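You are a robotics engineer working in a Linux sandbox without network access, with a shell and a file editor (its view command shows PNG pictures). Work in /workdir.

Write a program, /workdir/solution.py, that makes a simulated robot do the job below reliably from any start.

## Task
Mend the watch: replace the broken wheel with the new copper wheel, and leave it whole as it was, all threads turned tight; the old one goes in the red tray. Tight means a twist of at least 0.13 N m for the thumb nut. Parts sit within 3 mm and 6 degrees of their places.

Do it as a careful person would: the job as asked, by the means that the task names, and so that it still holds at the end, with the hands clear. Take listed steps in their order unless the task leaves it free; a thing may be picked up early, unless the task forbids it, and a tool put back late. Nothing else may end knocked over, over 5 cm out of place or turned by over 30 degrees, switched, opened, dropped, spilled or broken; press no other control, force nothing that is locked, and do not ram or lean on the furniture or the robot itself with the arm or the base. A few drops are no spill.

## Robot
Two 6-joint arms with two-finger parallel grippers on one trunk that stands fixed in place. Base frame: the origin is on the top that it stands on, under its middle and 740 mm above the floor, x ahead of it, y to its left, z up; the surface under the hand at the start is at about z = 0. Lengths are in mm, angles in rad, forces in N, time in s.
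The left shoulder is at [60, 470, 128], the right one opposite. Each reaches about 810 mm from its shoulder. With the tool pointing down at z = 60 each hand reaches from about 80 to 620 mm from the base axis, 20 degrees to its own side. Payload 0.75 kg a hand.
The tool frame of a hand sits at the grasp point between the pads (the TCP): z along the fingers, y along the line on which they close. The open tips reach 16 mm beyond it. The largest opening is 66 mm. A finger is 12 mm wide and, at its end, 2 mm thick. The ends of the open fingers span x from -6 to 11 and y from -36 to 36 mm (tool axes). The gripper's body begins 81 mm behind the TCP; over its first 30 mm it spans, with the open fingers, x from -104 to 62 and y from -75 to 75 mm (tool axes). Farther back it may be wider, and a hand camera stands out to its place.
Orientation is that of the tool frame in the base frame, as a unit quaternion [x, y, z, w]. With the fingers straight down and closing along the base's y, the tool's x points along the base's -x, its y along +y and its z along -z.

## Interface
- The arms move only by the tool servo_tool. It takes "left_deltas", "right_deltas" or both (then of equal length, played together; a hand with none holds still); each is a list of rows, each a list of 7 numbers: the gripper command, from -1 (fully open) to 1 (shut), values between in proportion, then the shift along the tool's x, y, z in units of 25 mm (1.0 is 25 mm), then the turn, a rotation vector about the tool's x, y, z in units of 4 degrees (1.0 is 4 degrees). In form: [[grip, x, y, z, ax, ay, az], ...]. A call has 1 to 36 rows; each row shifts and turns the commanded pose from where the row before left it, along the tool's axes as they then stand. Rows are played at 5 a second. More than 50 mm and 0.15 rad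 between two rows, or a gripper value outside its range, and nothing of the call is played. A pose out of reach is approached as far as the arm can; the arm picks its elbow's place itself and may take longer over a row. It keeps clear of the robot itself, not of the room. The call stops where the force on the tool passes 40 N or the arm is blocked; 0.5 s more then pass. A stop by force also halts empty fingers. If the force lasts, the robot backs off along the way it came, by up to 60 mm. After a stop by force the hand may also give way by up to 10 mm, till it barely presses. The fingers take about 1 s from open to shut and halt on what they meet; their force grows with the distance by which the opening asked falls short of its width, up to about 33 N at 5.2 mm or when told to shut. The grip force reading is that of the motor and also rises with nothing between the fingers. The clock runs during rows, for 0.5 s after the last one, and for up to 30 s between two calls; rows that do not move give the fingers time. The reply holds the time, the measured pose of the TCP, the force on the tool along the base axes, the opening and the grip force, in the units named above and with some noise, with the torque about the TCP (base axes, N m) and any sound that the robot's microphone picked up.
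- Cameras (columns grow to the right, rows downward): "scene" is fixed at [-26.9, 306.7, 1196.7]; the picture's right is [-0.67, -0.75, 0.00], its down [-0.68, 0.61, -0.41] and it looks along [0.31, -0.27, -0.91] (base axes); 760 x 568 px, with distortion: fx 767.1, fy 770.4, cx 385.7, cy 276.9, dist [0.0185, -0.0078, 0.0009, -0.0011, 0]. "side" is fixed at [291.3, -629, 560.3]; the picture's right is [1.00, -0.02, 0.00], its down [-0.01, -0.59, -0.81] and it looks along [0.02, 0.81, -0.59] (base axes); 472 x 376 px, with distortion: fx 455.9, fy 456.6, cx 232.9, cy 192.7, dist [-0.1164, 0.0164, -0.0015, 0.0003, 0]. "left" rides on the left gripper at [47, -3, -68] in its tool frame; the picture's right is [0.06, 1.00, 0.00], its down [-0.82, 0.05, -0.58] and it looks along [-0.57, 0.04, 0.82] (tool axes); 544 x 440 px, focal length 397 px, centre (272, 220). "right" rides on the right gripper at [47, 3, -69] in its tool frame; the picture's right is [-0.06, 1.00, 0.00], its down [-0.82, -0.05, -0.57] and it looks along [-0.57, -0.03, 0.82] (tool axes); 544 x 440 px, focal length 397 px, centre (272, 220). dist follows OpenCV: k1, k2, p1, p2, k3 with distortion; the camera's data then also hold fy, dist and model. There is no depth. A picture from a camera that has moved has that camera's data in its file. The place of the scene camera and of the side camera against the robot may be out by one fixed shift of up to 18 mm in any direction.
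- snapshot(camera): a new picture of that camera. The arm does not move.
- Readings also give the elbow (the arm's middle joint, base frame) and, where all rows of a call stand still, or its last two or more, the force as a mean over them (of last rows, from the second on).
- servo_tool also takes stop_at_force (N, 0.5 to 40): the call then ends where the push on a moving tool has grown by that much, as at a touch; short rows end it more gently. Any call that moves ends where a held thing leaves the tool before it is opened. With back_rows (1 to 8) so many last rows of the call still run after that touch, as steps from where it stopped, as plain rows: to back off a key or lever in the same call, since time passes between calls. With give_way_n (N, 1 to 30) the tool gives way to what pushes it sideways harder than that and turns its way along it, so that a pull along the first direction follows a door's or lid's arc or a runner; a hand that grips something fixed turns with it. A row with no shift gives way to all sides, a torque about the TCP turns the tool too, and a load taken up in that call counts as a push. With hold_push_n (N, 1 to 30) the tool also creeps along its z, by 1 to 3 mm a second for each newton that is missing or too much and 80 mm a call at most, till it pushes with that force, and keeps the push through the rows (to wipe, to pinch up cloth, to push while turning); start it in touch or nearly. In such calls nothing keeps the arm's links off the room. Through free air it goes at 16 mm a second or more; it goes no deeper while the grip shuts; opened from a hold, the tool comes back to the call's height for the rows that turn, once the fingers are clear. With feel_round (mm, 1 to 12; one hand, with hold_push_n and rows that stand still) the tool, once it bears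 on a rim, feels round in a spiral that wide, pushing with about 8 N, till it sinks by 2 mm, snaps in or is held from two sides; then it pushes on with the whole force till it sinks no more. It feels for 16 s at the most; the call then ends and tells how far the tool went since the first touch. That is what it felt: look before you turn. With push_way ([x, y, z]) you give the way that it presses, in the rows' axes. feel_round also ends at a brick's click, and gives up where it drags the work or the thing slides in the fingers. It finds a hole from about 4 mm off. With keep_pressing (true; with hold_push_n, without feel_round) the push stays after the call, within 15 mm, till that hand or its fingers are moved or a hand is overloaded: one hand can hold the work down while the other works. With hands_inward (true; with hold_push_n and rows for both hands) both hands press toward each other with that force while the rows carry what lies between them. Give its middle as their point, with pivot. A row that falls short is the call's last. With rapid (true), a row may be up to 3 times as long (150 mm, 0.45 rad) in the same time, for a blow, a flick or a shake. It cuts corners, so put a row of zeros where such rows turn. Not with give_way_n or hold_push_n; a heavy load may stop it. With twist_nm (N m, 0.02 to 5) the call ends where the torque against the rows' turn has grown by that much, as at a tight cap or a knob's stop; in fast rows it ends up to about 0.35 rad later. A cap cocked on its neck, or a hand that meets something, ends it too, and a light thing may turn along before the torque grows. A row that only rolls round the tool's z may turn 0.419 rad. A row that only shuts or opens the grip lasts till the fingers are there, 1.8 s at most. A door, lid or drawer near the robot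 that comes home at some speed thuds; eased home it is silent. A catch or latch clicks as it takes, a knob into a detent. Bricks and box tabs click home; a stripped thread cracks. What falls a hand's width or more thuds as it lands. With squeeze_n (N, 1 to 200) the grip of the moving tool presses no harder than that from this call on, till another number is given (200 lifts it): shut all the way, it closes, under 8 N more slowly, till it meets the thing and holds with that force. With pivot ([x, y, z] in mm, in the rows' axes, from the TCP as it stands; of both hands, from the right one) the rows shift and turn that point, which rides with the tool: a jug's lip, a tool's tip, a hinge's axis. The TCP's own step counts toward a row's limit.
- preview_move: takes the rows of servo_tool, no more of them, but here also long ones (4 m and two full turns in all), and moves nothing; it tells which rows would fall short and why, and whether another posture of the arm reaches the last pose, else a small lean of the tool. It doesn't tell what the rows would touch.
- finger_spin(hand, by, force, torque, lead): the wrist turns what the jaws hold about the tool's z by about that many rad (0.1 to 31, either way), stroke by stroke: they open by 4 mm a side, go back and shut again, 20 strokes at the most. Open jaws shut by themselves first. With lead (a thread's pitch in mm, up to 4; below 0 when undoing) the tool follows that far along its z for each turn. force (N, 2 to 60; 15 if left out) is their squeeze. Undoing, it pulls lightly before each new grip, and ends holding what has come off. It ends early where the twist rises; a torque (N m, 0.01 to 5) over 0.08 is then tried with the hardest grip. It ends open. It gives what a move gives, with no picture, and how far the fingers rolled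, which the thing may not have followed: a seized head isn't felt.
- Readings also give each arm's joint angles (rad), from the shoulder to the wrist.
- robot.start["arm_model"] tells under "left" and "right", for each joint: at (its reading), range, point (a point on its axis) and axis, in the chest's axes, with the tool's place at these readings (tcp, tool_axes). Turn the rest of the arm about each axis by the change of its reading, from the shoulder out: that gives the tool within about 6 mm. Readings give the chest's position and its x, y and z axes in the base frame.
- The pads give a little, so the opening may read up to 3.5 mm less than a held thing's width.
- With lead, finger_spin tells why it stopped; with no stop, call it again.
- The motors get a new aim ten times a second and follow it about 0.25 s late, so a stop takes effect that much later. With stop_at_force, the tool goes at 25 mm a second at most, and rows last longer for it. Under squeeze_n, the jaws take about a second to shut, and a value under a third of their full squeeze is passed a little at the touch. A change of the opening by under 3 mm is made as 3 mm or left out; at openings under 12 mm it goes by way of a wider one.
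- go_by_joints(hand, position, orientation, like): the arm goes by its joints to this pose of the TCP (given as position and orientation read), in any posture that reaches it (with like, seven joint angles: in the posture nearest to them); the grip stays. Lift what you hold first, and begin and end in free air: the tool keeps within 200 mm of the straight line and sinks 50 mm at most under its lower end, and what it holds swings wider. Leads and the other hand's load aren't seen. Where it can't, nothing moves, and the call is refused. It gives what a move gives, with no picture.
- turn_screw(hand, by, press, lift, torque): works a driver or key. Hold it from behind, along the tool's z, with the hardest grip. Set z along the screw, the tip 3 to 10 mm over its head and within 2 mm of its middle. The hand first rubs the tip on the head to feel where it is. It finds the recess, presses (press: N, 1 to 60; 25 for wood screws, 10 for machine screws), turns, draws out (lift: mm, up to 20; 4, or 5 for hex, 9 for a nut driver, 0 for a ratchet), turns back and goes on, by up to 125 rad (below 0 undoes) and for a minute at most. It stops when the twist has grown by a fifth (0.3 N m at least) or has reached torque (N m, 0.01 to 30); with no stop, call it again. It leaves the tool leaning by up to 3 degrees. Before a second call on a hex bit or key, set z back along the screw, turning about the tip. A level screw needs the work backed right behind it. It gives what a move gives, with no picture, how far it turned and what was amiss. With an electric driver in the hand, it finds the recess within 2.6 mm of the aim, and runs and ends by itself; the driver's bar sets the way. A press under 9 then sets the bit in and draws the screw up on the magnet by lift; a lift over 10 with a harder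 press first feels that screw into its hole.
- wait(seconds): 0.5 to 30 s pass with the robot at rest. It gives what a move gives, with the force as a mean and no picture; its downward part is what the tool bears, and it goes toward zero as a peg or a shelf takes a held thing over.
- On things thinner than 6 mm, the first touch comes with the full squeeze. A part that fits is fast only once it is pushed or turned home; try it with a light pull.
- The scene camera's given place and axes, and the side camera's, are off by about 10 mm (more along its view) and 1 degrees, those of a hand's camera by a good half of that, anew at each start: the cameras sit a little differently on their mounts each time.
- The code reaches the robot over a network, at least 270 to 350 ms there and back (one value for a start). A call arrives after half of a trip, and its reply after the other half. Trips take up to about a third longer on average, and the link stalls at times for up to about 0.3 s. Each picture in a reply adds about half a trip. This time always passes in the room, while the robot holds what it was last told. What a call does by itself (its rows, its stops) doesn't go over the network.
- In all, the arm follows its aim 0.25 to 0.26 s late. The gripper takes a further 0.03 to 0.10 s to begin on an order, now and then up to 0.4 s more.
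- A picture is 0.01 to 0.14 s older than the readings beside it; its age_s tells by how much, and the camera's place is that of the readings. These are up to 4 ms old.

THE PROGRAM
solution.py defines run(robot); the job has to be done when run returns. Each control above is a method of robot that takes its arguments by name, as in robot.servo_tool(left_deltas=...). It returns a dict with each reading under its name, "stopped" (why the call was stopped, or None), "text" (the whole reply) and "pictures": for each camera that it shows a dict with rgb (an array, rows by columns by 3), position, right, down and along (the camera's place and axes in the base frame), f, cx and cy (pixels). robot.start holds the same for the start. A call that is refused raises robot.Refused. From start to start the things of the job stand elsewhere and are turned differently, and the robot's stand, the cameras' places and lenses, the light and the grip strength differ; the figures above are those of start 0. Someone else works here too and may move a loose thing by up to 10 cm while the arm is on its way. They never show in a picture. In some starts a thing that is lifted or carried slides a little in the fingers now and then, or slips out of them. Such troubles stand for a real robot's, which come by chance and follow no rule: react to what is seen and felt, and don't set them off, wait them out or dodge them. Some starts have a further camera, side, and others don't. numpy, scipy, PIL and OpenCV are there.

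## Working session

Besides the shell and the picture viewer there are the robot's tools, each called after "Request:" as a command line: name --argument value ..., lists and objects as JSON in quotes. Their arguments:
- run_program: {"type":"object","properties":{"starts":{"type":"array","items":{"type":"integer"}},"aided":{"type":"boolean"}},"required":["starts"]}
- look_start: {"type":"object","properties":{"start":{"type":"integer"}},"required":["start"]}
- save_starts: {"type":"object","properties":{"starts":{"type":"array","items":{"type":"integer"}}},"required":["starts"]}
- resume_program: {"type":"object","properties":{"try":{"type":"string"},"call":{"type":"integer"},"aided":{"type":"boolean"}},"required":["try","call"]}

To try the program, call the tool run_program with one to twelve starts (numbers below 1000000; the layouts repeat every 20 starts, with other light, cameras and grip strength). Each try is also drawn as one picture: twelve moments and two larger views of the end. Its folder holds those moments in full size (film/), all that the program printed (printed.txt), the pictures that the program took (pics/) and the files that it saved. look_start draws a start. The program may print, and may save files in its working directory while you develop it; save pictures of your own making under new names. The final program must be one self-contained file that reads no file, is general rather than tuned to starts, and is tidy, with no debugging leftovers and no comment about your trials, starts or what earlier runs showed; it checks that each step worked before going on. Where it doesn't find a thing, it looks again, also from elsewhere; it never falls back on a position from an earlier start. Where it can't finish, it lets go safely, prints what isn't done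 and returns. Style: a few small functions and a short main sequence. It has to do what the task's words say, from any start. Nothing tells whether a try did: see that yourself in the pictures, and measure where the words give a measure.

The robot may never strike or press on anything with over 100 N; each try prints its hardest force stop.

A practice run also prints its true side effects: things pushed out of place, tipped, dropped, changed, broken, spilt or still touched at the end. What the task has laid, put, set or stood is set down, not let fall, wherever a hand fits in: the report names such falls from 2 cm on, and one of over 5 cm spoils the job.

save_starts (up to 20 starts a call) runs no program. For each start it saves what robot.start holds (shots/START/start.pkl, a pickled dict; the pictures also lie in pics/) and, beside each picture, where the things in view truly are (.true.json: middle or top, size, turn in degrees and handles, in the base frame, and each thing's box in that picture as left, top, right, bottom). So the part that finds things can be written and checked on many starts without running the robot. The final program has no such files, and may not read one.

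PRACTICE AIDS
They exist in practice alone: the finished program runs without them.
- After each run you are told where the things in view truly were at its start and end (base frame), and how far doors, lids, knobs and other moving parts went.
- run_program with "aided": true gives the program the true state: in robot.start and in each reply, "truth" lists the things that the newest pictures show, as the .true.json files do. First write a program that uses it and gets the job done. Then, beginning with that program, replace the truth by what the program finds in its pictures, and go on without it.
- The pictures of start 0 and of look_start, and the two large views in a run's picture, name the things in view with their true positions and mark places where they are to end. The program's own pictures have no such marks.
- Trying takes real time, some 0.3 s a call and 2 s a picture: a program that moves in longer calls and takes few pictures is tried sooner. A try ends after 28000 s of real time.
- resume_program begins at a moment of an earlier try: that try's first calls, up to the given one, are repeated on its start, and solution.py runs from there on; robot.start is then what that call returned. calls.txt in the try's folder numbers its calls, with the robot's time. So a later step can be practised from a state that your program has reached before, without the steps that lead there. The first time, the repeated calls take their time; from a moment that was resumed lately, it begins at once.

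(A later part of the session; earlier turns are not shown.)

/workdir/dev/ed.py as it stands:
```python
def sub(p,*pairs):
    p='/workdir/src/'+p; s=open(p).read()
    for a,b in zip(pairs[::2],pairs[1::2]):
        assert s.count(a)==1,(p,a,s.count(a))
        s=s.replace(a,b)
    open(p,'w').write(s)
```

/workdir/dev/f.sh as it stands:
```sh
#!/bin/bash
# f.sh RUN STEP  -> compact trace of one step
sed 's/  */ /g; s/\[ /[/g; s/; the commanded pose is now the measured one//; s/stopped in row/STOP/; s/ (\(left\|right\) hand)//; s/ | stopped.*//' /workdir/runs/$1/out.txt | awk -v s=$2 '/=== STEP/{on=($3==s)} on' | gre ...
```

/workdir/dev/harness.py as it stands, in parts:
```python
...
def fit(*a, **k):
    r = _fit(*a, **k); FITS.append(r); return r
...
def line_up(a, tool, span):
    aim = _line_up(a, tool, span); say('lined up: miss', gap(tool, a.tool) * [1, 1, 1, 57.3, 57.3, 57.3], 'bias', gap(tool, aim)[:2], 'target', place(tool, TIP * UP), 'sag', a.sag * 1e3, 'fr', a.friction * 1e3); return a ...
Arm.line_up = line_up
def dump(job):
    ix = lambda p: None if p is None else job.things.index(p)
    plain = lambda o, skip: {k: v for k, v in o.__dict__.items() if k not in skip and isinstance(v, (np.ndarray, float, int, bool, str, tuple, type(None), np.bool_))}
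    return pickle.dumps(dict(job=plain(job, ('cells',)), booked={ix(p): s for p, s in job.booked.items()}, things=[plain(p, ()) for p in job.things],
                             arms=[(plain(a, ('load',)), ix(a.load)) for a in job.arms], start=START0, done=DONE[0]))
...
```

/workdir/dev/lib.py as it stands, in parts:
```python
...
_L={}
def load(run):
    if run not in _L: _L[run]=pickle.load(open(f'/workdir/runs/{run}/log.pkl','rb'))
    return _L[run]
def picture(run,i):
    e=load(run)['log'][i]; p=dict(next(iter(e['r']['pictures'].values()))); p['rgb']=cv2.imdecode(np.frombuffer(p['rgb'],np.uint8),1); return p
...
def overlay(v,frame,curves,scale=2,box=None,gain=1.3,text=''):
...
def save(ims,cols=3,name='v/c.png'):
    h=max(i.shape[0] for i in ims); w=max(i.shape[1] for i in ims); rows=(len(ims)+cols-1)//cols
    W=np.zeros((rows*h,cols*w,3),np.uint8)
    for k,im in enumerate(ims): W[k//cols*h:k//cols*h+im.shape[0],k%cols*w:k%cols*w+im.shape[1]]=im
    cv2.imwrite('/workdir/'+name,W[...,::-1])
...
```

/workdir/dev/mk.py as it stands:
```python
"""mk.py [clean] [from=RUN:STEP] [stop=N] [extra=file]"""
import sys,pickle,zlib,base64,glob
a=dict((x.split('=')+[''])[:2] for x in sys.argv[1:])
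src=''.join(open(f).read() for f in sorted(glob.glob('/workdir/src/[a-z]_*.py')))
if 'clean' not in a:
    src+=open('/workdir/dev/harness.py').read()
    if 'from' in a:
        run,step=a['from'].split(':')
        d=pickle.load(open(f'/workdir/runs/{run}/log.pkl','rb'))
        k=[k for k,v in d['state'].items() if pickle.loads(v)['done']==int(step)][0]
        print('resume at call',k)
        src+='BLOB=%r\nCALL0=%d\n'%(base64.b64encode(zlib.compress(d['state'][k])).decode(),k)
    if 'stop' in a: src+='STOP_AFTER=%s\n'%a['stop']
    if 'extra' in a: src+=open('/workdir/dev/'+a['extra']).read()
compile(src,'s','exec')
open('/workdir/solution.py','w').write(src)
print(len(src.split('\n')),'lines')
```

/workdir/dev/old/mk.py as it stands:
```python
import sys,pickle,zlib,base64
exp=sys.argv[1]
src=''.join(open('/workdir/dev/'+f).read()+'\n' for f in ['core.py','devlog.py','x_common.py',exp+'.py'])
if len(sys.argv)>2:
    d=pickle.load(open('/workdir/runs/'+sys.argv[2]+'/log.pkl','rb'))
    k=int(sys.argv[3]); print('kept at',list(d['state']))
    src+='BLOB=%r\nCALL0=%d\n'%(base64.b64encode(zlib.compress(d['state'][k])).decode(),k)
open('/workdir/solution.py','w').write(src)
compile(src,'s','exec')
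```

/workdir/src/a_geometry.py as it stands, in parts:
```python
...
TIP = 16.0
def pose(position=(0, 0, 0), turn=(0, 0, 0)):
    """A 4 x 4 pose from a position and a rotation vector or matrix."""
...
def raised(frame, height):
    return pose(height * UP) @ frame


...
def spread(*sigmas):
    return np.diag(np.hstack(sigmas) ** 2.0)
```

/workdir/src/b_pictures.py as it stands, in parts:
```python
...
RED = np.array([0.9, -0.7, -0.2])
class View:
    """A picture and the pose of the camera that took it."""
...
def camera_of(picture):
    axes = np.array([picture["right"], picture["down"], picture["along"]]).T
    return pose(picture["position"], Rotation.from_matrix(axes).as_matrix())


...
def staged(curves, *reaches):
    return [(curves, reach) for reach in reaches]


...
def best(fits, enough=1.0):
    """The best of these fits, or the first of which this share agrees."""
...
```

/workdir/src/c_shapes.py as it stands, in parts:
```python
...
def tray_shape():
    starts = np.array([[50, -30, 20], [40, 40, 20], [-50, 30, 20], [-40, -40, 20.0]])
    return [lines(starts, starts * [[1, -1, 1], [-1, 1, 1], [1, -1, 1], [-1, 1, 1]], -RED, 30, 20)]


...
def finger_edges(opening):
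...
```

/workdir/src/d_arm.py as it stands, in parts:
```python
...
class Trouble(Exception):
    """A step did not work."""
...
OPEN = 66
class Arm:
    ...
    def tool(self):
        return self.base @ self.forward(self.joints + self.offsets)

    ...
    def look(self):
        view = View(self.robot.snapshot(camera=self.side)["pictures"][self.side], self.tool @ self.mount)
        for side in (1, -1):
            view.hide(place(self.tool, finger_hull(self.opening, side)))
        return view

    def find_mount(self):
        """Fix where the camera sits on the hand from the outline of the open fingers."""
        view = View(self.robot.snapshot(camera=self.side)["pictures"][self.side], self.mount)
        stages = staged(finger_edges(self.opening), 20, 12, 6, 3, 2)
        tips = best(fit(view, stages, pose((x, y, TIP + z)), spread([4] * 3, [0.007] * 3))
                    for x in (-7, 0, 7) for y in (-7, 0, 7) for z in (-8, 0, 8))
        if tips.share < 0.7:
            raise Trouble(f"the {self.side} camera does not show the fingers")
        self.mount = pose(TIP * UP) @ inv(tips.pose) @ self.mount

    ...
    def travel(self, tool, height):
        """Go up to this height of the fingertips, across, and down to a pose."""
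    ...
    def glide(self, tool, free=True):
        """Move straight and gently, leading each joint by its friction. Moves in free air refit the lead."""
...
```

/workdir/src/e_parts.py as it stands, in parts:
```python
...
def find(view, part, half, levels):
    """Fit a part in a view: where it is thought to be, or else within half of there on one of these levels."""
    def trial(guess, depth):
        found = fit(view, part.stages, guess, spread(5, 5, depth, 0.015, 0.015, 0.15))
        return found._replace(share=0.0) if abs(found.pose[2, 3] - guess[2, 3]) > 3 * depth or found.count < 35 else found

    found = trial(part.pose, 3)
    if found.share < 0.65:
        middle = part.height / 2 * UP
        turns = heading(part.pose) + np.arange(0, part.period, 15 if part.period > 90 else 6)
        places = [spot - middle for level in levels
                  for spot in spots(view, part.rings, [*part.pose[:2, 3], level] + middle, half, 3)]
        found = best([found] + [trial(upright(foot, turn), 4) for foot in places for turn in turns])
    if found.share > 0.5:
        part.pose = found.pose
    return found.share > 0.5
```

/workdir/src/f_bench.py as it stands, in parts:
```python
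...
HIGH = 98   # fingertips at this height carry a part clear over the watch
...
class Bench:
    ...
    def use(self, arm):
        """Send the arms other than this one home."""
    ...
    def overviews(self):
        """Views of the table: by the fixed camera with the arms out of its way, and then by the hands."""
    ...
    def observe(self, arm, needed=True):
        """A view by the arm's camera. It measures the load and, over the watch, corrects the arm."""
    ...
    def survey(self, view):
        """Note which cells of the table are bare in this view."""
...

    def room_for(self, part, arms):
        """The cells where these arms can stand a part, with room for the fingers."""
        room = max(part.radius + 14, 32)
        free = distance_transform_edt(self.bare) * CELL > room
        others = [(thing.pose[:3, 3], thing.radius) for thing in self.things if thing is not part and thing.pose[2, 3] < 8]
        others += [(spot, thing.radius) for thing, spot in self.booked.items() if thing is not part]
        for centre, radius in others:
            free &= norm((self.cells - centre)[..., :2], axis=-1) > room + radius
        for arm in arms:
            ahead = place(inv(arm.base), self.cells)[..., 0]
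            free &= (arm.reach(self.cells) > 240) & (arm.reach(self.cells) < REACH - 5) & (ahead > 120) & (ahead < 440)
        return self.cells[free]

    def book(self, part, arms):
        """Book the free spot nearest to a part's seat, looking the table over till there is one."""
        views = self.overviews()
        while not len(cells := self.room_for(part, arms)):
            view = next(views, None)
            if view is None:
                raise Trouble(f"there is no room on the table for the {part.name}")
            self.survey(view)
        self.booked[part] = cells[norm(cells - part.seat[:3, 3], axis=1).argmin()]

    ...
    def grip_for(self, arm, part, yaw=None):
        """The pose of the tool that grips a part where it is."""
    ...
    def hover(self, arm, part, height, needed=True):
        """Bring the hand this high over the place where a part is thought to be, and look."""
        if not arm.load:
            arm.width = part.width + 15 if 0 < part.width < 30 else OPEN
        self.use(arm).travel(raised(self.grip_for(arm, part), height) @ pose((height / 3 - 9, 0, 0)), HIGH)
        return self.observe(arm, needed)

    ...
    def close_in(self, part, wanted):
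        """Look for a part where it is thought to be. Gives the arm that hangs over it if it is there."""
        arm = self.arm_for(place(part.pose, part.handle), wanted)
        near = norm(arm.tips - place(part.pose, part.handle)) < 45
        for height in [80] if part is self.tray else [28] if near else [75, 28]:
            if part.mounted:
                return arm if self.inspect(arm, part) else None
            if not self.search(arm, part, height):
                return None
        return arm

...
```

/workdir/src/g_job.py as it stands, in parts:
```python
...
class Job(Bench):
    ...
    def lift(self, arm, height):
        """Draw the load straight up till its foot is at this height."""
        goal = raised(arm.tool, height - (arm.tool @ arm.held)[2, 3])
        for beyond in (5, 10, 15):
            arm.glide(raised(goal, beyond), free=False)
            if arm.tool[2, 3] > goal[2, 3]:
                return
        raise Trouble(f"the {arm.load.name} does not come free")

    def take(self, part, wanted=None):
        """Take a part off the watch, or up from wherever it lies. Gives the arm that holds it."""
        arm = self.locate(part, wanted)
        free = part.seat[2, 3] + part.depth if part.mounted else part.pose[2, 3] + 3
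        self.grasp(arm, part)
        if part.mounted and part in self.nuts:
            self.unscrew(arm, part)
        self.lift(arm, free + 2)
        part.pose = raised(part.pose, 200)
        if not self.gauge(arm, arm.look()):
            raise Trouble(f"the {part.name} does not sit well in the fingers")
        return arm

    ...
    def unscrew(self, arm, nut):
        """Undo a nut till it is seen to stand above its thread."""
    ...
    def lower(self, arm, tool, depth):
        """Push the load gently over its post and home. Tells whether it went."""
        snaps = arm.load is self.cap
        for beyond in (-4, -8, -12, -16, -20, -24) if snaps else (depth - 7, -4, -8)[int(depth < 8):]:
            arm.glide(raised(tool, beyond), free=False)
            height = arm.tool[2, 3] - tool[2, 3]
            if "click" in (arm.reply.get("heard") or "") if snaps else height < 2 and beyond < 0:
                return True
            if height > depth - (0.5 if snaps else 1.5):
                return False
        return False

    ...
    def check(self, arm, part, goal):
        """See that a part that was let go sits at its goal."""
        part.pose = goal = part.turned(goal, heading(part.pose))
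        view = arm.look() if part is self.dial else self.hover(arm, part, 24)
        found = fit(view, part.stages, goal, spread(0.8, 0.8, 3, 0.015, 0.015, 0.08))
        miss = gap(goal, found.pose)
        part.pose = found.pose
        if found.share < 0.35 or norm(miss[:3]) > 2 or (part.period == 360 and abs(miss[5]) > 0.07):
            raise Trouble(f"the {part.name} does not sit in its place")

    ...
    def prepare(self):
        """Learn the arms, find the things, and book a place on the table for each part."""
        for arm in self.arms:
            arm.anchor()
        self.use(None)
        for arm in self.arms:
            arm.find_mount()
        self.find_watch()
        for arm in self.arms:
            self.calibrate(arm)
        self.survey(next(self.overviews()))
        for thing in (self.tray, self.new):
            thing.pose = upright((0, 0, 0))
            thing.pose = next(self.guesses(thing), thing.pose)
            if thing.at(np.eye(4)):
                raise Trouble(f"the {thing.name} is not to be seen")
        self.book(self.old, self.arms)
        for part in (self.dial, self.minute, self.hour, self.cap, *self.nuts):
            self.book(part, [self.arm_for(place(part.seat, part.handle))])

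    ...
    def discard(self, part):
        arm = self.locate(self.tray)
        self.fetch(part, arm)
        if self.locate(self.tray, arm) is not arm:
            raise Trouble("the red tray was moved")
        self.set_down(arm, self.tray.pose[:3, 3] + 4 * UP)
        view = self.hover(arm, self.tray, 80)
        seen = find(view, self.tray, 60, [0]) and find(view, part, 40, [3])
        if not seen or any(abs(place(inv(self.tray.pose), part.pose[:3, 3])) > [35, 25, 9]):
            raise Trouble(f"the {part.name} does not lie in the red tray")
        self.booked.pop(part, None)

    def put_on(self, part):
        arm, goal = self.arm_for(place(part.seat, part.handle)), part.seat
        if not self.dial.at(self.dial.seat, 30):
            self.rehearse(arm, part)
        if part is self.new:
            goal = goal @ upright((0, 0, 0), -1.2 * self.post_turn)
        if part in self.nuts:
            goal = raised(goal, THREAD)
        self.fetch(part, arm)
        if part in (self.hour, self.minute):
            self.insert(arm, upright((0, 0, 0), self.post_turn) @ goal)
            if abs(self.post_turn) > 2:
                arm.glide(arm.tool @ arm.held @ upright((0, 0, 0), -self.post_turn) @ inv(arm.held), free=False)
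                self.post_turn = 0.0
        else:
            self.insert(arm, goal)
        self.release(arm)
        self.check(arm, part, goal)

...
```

View /workdir/v/s.png

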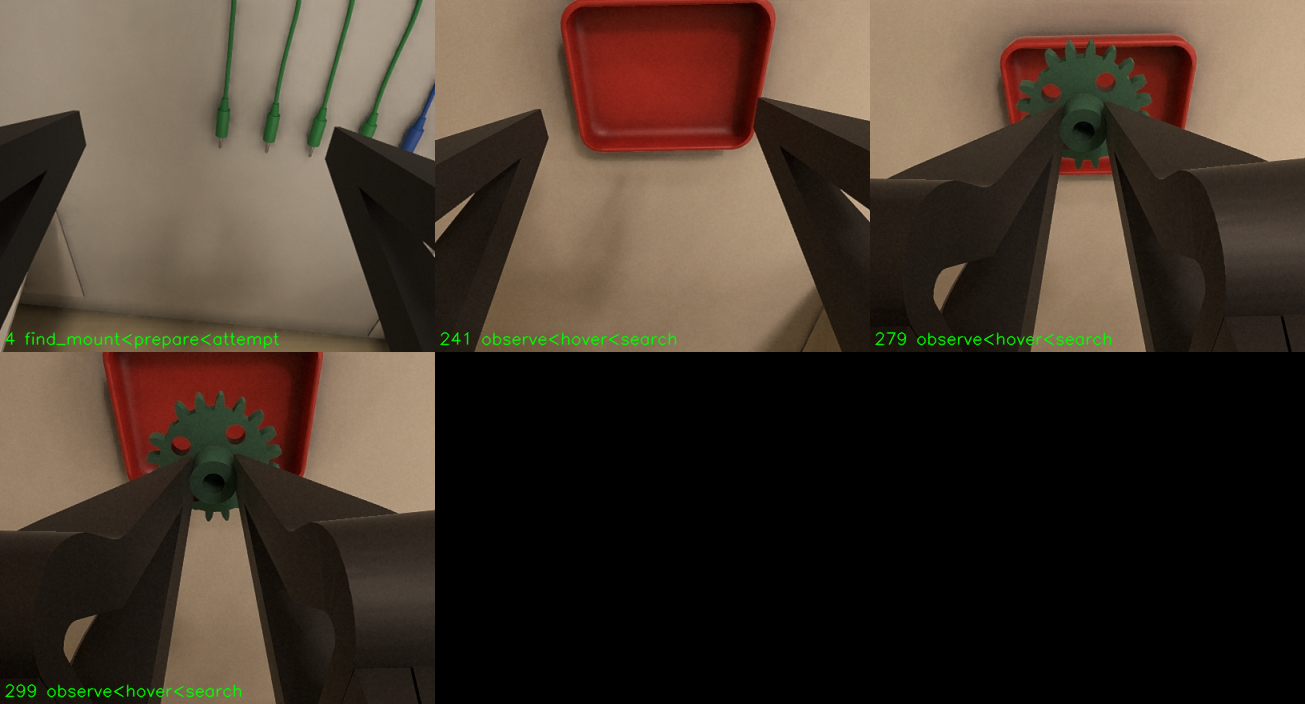

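```bash
cd /workdir; cat > dev/t15.py <<'E'
exec(open('/workdir/dev/lib.py').read())
import itertools
runs=sorted(os.path.basename(d) for d in glob.glob('/workdir/runs/02[01]_*')+glob.glob('/workdir/runs/017_*'))
ims=[]
for run in runs:
    d=load(run); out=[]
    for i,e in enumerate(d['log'][:12]):
        if e['name']=='snapshot' and 'find_mount' in e['tag']:
            side=e['kw']['camera']; st=d['start']
            reading=pose(st[side+'_position'],Rotation.from_quat(st[side+'_orientation']).as_matrix())
            mount=inv(reading)@camera_of(st['pictures'][side])
            v=View(picture(run,i),mount); op=[x for x in d['log'][:i] if side+'_opening' in x['r']][-1]['r'][side+'_opening']
            stages=staged(finger_edges(op),20,12,6,3,2)
            F=[fit(v,stages,pose((x,y,TIP+z)),spread([4]*3,[0.007]*3)) for x in (-7,0,7) for y in (-7,0,7) for z in (-8,0,8)]
            b=best(F); out.append('%s %.2f %s n%d'%(side[0],b.share,b.pose[:3,3].round(1),sum(f.share>b.share-0.05 for f in F)))
            if b.share<0.8 and len(ims)<4: v.rgb=picture(run,i)['rgb']; ims.append(overlay(v,b.pose,finger_edges(op),1,None,1.6,run))
    print(run,' | '.join(out)); _L.clear()
if ims: save(ims,2)
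E
python3 dev/t15.py
```

```text
017_start0 l 0.99 [ 0.9 -0.6 19.6] n2 | r 1.00 [ 1.6 -0.1  8. ] n4
017_start1 l 0.99 [ 2.1  2.7 20.2] n3 | r 0.98 [-9.6 -2.4 28.4] n1
017_start2 l 1.00 [ 2.5 -1.2 17.7] n4 | r 1.00 [-6.  -2.8 24.5] n3
017_start3 l 0.97 [-3.7  0.5 26. ] n4 | r 0.97 [ 3.4  1.  12.1] n6
017_start4 l 0.99 [-3.7 -0.3 18.5] n6 | r 1.00 [ 0.4 -0.3 13.6] n4
017_start5 l 0.99 [ 0.1 -1.9 22.6] n2 | r 0.99 [-2.8  1.9 17.1] n3
017_start6 l 0.95 [-1.9  1.7 21.6] n4 | r 1.00 [ 0.2  2.2 10.5] n4
017_start7 l 0.98 [-3.6  0.9 24. ] n3 | r 1.00 [ 5.1 -2.2 19.8] n3
017_start8 l 1.00 [-0.8 -0.7 26.2] n2 | r 1.00 [ 6.6 -4.8 12.1] n2
017_start9 l 1.00 [ 1.3  0.2 11.4] n5 | r 0.98 [ 4.8 -4.  12.1] n1
020_start0 l 0.98 [ 0.9 -0.6 19.6] n2 | r 1.00 [ 1.6 -0.1  8. ] n4
020_start1 l 1.00 [ 2.1  2.7 20.1] n3 | r 0.98 [-9.6 -2.4 28.4] n1
020_start13 l 1.00 [-1.5 -0.6 14.9] n3 | r 1.00 [ 2.1  0.9 18.5] n4
020_start2 l 1.00 [ 2.5 -1.2 17.7] n4 | r 1.00 [-5.9 -2.8 24.5] n3
020_start4 l 1.00 [-3.7 -0.3 18.5] n6 | r 1.00 [ 0.4 -0.3 13.6] n4
020_start6 l 1.00 [-1.9  1.7 21.6] n4 | r 1.00 [ 0.2  2.2 10.5] n4
020_start7 l 0.97 [-3.7  0.9 24. ] n3 | r 1.00 [ 5.1 -2.2 19.8] n4
020_start9 l 1.00 [ 1.3  0.2 11.4] n4 | r 0.99 [ 4.8 -4.  12.1] n1
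021_start0 l 0.98 [ 0.9 -0.6 19.6] n2 | r 1.00 [ 1.6 -0.1  8. ] n4
021_start1 l 1.00 [ 2.1  2.7 20.1] n3 | r 0.98 [-9.6 -2.4 28.4] n1
021_start10 l 0.65 [ 3.9 -2.4  7.8] n2 | l 0.99 [ 4.2 -2.4  7.8] n1 | r 0.98 [ 2.  -0.5 22.1] n3
021_start17 l 1.00 [ 0.1  4.7 10.6] n3 | r 1.00 [ 2.3  2.7 14.1] n3
021_start2 l 1.00 [ 2.5 -1.2 17.6] n4 | r 1.00 [-5.9 -2.8 24.5] n3
021_start4 l 1.00 [-3.7 -0.3 18.5] n6 | r 1.00 [ 0.4 -0.3 13.6] n4
```

```bash
cd /workdir; cat > dev/t16.py <<'E'
exec(open('/workdir/dev/lib.py').read())
import time
V=[]
if os.path.exists('/tmp/V.pkl'): V=pickle.load(open('/tmp/V.pkl','rb'))
else:
  for run in sorted(os.path.basename(d) for d in glob.glob('/workdir/runs/021_start1?')+glob.glob('/workdir/runs/017_*')+['/workdir/runs/020_start13']):
    d=load(run)
    for i,e in enumerate(d['log'][:12]):
        if e['name']=='snapshot' and 'find_mount' in e['tag']:
            side=e['kw']['camera']; st=d['start']
            reading=pose(st[side+'_position'],Rotation.from_quat(st[side+'_orientation']).as_matrix())
            V.append((picture(run,i),inv(reading)@camera_of(st['pictures'][side]),[x for x in d['log'][:i] if side+'_opening' in x['r']][-1]['r'][side+'_opening']))
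    _L.clear()
  pickle.dump(V,open('/tmp/V.pkl','wb'))
for reaches,sig in (((20,12,6,3,2),4),((45,30,20,12,6,3,2),4),((45,30,20,12,6,3,2),8),((60,45,30,20,12,8,5,3,2),8),((30,30,20,20,12,6,3,2),8)):
    out=[];t=time.time()
    for p,m,op in V:
        v=View(p,m); st=staged(finger_edges(op),*reaches)
        F=[fit(v,st,pose((x,y,TIP+z)),spread([sig]*3,[0.007]*3)) for x in (-7,0,7) for y in (-7,0,7) for z in (-8,0,8)]
        out.append(sum(f.share>0.9 for f in F))
    print(reaches,sig,out,'%.1f'%((time.time()-t)/len(V)))
E
python3 dev/t16.py
```

```text
(20, 12, 6, 3, 2) 4 [np.int64(2), np.int64(4), np.int64(3), np.int64(1), np.int64(4), np.int64(3), np.int64(4), np.int64(6), np.int64(6), np.int64(4), np.int64(2), np.int64(3), np.int64(4), np.int64(4), np.int64(3), np.int64(3), np.int64(2), np.int64(2), np.int64(5), np.int64(1), np.int64(3), np.int64(4), np.int64(0), np.int64(1), np.int64(3), np.int64(3), np.int64(3)] 0.3
(45, 30, 20, 12, 6, 3, 2) 4 [np.int64(19), np.int64(14), np.int64(18), np.int64(11), np.int64(19), np.int64(17), np.int64(16), np.int64(20), np.int64(18), np.int64(20), np.int64(17), np.int64(19), np.int64(18), np.int64(24), np.int64(17), np.int64(16), np.int64(16), np.int64(12), np.int64(17), np.int64(14), np.int64(19), np.int64(18), np.int64(17), np.int64(16), np.int64(14), np.int64(16), np.int64(17)] 0.4
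(45, 30, 20, 12, 6, 3, 2) 8 [np.int64(19), np.int64(14), np.int64(18), np.int64(12), np.int64(19), np.int64(17), np.int64(16), np.int64(20), np.int64(17), np.int64(20), np.int64(17), np.int64(19), np.int64(18), np.int64(24), np.int64(17), np.int64(16), np.int64(16), np.int64(13), np.int64(17), np.int64(14), np.int64(19), np.int64(18), np.int64(17), np.int64(16), np.int64(14), np.int64(16), np.int64(16)] 0.4
(60, 45, 30, 20, 12, 8, 5, 3, 2) 8 [np.int64(27), np.int64(27), np.int64(23), np.int64(16), np.int64(27), np.int64(25), np.int64(27), np.int64(25), np.int64(27), np.int64(27), np.int64(27), np.int64(27), np.int64(27), np.int64(27), np.int64(25), np.int64(22), np.int64(24), np.int64(17), np.int64(27), np.int64(22), np.int64(26), np.int64(26), np.int64(25), np.int64(25), np.int64(22), np.int64(20), np.int64(25)] 0.6
(30, 30, 20, 20, 12, 6, 3, 2) 8 [np.int64(12), np.int64(7), np.int64(12), np.int64(11), np.int64(13), np.int64(12), np.int64(11), np.int64(15), np.int64(13), np.int64(13), np.int64(12), np.int64(14), np.int64(14), np.int64(14), np.int64(14), np.int64(11), np.int64(11), np.int64(11), np.int64(12), np.int64(12), np.int64(13), np.int64(16), np.int64(13), np.int64(13), np.int64(13), np.int64(11), np.int64(14)] 0.5
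```

```bash
cd /workdir; for s in 0 1 4 10; do echo == $s; for st in 9 10 11 12 13 14 15; do dev/f.sh 021_start$s $st 200 | grep "STEP\|lined up\|= lower\|glide<lower" | sed 's/ bias.*//; s/ o [0-9.]* *$//; s/#[0-9]* . t[0-9]* glide<lower//; s/ y-*[0-9]* l[0-9.]* c \[[^]]*\]//; s/ Tz [-0-9.]*//; s/lined up: miss//; s/=== STEP//; s/ at call.*//; s/= lower//' | tr '\n' ' ' | sed 's/  */ /g'; echo; done; done | cut -c1-330
```

```text
== 0
 9 put_on copper wheel [-0.1 -0.2 0.5 0.1 0.1 0. ] [-10.6 40.1 30.2] F [2. -4. -0.] [-10.2 39.7 20.9] F [2. -3. 6.] True 
 10 put_on dial [-0.1 -0.5 -0.9 0.1 0.1 -0.1] [2.2 61.4 46.7] F [0. -3. 1.] [3. 61.8 32.9] F [5. -7. 4.] True 
 11 screw_on thumb nut [0.1 -0.4 -0.3 0.2 0.1 -0.2] [36.7 65.2 50.4] F [-1. 2. 8.] True 
 12 screw_on thumb nut [0.2 0.1 0.2 0. 0. -0.1] [-73.1 -1. 50.6] F [-0. 2. 5.] True 
 13 screw_on thumb nut [0.4 0.4 -0.3 -0.1 0. 0. ] [38.4 -65.2 48.3] F [9. 10. 6.] True 
 14 put_on hour hand [-0.1 0.5 -2.2 0.1 0. -0.1] [-0.3 -1.7 63.8] F [-1. 0. -3.] [0.5 -2.4 44.7] F [4. -8. 6.] True 
 15 put_on minute hand [0.3 0. 1.4 -0. -0. -0.1] [2.5 -0.4 63. ] F [-1. 1. -2.] [3.7 0.4 52.7] F [0. 1. 3.] True 
== 1
 9 put_on copper wheel [-0. -0. -2.4 0.4 0.1 -0.2] [-10.2 39.2 28.1] F [2. -4. -1.] [-10.3 38.9 21.1] F [3. -5. 8.] True 
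 10 put_on dial [0.4 -0.4 -1.3 0.1 0. 0. ] [1.9 63.2 44.3] F [-4. 6. -2.] [2.6 62.2 34.8] F [-4. 5. 1.] True 
 11 screw_on thumb nut [0.2 0.3 -1.7 0.1 -0. -0. ] [36.8 64.5 50.5] F [-3. 4. 0.] True 
 12 screw_on thumb nut [-0.1 -0.4 -0.6 -0.1 -0. -0.1] [-74.2 -0. 50.9] F [-3. -7. 1.] True 
 13 screw_on thumb nut [0.2 0.3 0.1 0.1 -0.1 0.3] [37.1 -63.6 49.6] F [1. 2. 6.] True 
 14 put_on hour hand [0.2 0. -0.8 -0.2 0. -0.2] [-0.2 -2.8 63.5] F [-0. -1. -2.] [0.4 -2.5 43.7] F [1. -1. 2.] True 
 15 put_on minute hand [0.3 0.6 -0.6 -0.1 0.2 0.1] [3.6 0.4 63.5] F [-0. -1. -2.] [3.7 0.2 52.9] F [3. 4. 6.] True 
== 4
 9 put_on copper wheel [-0.3 0.2 -0. 0.1 0.1 -0. ] [-10.9 38.7 28.8] F [-1. 1. -2.] [-10.6 38.8 20.3] F [1. -2. 4.] True 
 10 put_on dial [-0.2 0.2 0.1 -0. 0. -0. ] [2. 62.9 44.1] F [-2. 2. -3.] [3. 62.1 34.4] F [0. -1. 3.] True 
 11 screw_on thumb nut [0.5 -0.1 0. -0.2 -0.1 -0. ] [37.4 65.1 52.7] F [-7. 4. -1.] True 
 12 screw_on thumb nut [0.2 -0.1 -0.9 0.3 0.1 0.4] [-73.9 -0.6 49.3] F [2. -5. 7.] True 
 13 screw_on thumb nut [-0.3 -0.3 3.3 0.3 -0.2 -0.1] [37.8 -65.2 52.1] F [4. 6. 5.] [38. -65. 52.1] F [-7. -8. 2.] False [0. -0.4 2.4 0.2 -0.1 0. ] [38.1 -64.2 54.6] F [-3. -4. 1.] False [0.3 0.4 -0.4 0.1 -0. 0.2] [37.3 -66. 52.2] F [9. 12. 9.] True 
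 14 put_on hour hand [0.4 -0.6 1.5 -0.3 0. 0.2] [-0.1 -2.8 62.2] F [-2. 3. -2.] [0.1 -4. 43.2] F [7. -8. 5.] True 
 15 put_on minute hand [0. -0.2 -0.5 0.1 0.1 -0.1] [2.2 -0.2 63. ] F [-2. 1. -2.] [3.5 -0.2 52. ] F [1. 1. 4.] True 
== 10
 9 put_on copper wheel [-0.3 -0.2 -1.4 0.2 0.2 0. ] [-10.7 39.9 29. ] F [0. 0. -1.] [-10.5 39.7 20.9] F [0. 0. 5.] True 
 10 put_on dial [-0.1 0.4 -1.6 0.1 0.1 0.1] [3.6 62.5 43.2] F [0. -0. -3.] [3.9 61.8 34.3] F [-2. 2. 1.] True 
 11 screw_on thumb nut [-0.2 -0.1 -0.4 0. -0.1 -0.1] [37.4 63.9 49.7] F [4. -5. 6.] True 
 12 screw_on thumb nut [-0.1 -0.1 -0.8 -0.1 -0. -0.1] [-73.6 -0.3 50.7] F [0. -1. 4.] True 
 13 screw_on thumb nut [-0.3 -0.2 -0.6 0. -0. -0. ] [37.9 -64.3 50.7] F [-2. -4. 1.] True 
 14 put_on hour hand [-0.2 0.4 -0.6 0. 0. -0. ] [-0.1 -2.5 64.4] F [3. -4. -1.] [0.3 -3.2 44.1] F [-3. 6. -2.] True 
 15 put_on minute hand [0.1 0. 0.7 -0. -0.1 0. ] [2.8 0.5 62.2] F [2. -2. -0.] [3.1 -0.6 53.1] F [6. -10. 6.] True 
```

```bash
cd /workdir/dev; python3 - <<'E'
from ed import sub
sub('d_arm.py',
"staged(finger_edges(self.opening), 20, 12, 6, 3, 2)","staged(finger_edges(self.opening), 60, 45, 30, 20, 12, 8, 5, 3, 2)",
"spread([4] * 3, [0.007] * 3))","spread([8] * 3, [0.007] * 3))")
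sub('c_shapes.py',"-RED, 30, 20)]","-RED, 50, 20)]")
sub('e_parts.py',"    if found.share < 0.65:\n","    if found.share < 0.65 or part.seat is None:\n")
sub('f_bench.py',
'''    def room_for(self, part, arms):
        """The cells where these arms can stand a part, with room for the fingers."""
        room = max(part.radius + 14, 32)
''','''    def room_for(self, part, arms, margin):
        """The cells where these arms can stand a part, with this margin round it and the fingers."""
        room = max(part.radius, 18) + margin
''',
'''        views = self.overviews()
        while not len(cells := self.room_for(part, arms)):
            view = next(views, None)
            if view is None:
                raise Trouble(f"there is no room on the table for the {part.name}")
            self.survey(view)
''','''        views = self.overviews()
        while not len(cells := self.room_for(part, arms, 14)) and (view := next(views, None)):
            self.survey(view)
        if not len(cells) and not len(cells := self.room_for(part, arms, 3)):
            raise Trouble(f"there is no room on the table for the {part.name}")
''',
'''        """Bring the hand this high over the place where a part is thought to be, and look."""
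        if not arm.load:
            arm.width = part.width + 15 if 0 < part.width < 30 else OPEN
        self.use(arm).travel(raised(self.grip_for(arm, part), height) @ pose((height / 3 - 9, 0, 0)), HIGH)
''','''        """Bring the hand this high over the place where a part is thought to be, and look, past any load."""
        if not arm.load:
            arm.width = part.width + 15 if 0 < part.width < 30 else OPEN
        aside = pose((height / 3 + (6 if part is self.tray else -9), 40 if arm.load else 0, 0))
        self.use(arm).travel(raised(self.grip_for(arm, part), height) @ aside, HIGH)
''',
"for height in [80] if part is self.tray","for height in [100] if part is self.tray")
sub('g_job.py',
'''        raise Trouble(f"the {arm.load.name} does not come free")
''','''        raise Trouble(f"the {arm.load.name} does not come free")

    def unsnap(self, arm):
        """Pull the cap off its pin. If the watch does not stay behind, stand it down again."""
        gripping = arm.tool
        try:
            self.lift(arm, self.cap.seat[2, 3] + self.cap.depth + 2)
            self.observe(arm)
        except Trouble:
            if arm.load:
                arm.glide(gripping, free=False)
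            raise
''',
'''        if part.mounted and part in self.nuts:
            self.unscrew(arm, part)
        self.lift(arm, free + 2)
''','''        if part.mounted and part in self.nuts:
            self.unscrew(arm, part)
        if part.mounted and part is self.cap:
            self.unsnap(arm)
        self.lift(arm, free + 2)
''',
'''"click" in (arm.reply.get("heard") or "")''','''"snap" in (arm.reply.get("heard") or "")''',
'''        if found.share < 0.35 or norm(miss[:3]) > 2 or (part.period == 360 and abs(miss[5]) > 0.07):
''','''        if found.share < 0.35 or norm(miss[:2]) > 2 or not -3 < miss[2] < 1.6 or (part.period == 360 and abs(miss[5]) > 0.07):
''',
'''        self.book(self.old, self.arms)
''','''        self.book(self.old, self.arms)
        self.booked[self.new] = self.booked[self.old]
''',
"view = self.hover(arm, self.tray, 80)","view = self.hover(arm, self.tray, 100)",
'''        self.booked.pop(part, None)

    def put_on''','''
    def put_on''',
'''        for beyond in (5, 10, 15):
            arm.glide(raised(goal, beyond), free=False)
            if arm.tool[2, 3] > goal[2, 3]:
                return
        raise Trouble(f"the {arm.load.name} does not come free")
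''','''        for beyond in (5, 10, 15):
            if arm.tool[2, 3] < goal[2, 3]:
                arm.glide(raised(goal, beyond), free=False)
        if arm.tool[2, 3] < goal[2, 3]:
            raise Trouble(f"the {arm.load.name} does not come free")
''')
E
sed -n '/def take(/,/def carry/p' ../src/g_job.py; grep -h "= gauge" -B3 -A1 ../runs/021_start{0,1,2}/out.txt | grep -A3 "heard: pop" | head -12 | cut -c1-150
```

```text
    def take(self, part, wanted=None):
        """Take a part off the watch, or up from wherever it lies. Gives the arm that holds it."""
        arm = self.locate(part, wanted)
        free = part.seat[2, 3] + part.depth if part.mounted else part.pose[2, 3] + 3
        self.grasp(arm, part)
        if part.mounted and part in self.nuts:
            self.unscrew(arm, part)
        if part.mounted and part is self.cap:
            self.unsnap(arm)
        self.lift(arm, free + 2)
        part.pose = raised(part.pose, 200)
        if not self.gauge(arm, arm.look()):
            raise Trouble(f"the {part.name} does not sit well in the fingers")
        return arm

    def carry(self, arm, tool):
    #43 l t83 glide<lift [ 3.   1.3 76.7] y0 l0.1 c [ 2. -3. 13.] F [-2.  4. -2.] Tz -0.02 o 14.8 heard: pop
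    #44 PIC left take<take_off<attempt
    > gauge left 
      = gauge True fits 4 best 0.96/51 held [ 3.3  0.   3.1 -0.1 -0.2  0.1] at [-0.3  1.3 73.6] h-0.0 l0.2
--
    #734 l t1786 glide<insert [ 3.1  0.5 82.9] y0 l0.8 c [ 1. -3. 10.] F [-1. -0. -1.] Tz -0.01 o 14.9 heard: pop
    #735 PIC left observe<insert<put_on
    > gauge left 
      = gauge True fits 11 best 0.70/39 held [ 1.9  0.1  5.4  0.6 -0.9  1.1] at [ 1.2  0.7 77.5] h-0.7 l0.3
--
    #746 l t1822 glide<insert [ 2.   0.5 83.6] y0 l0.8 c [ 1. -3. 11.] F [-1.  1. -1.] Tz 0.03 o 14.9 heard: pop
    #747 PIC left observe<insert<put_on
```

```bash
cd /workdir; python3 dev/mk.py clean; cp solution.py dev/old/clean_022.py; python3 dev/mk.py
```

```text
1223 lines
1361 lines
```

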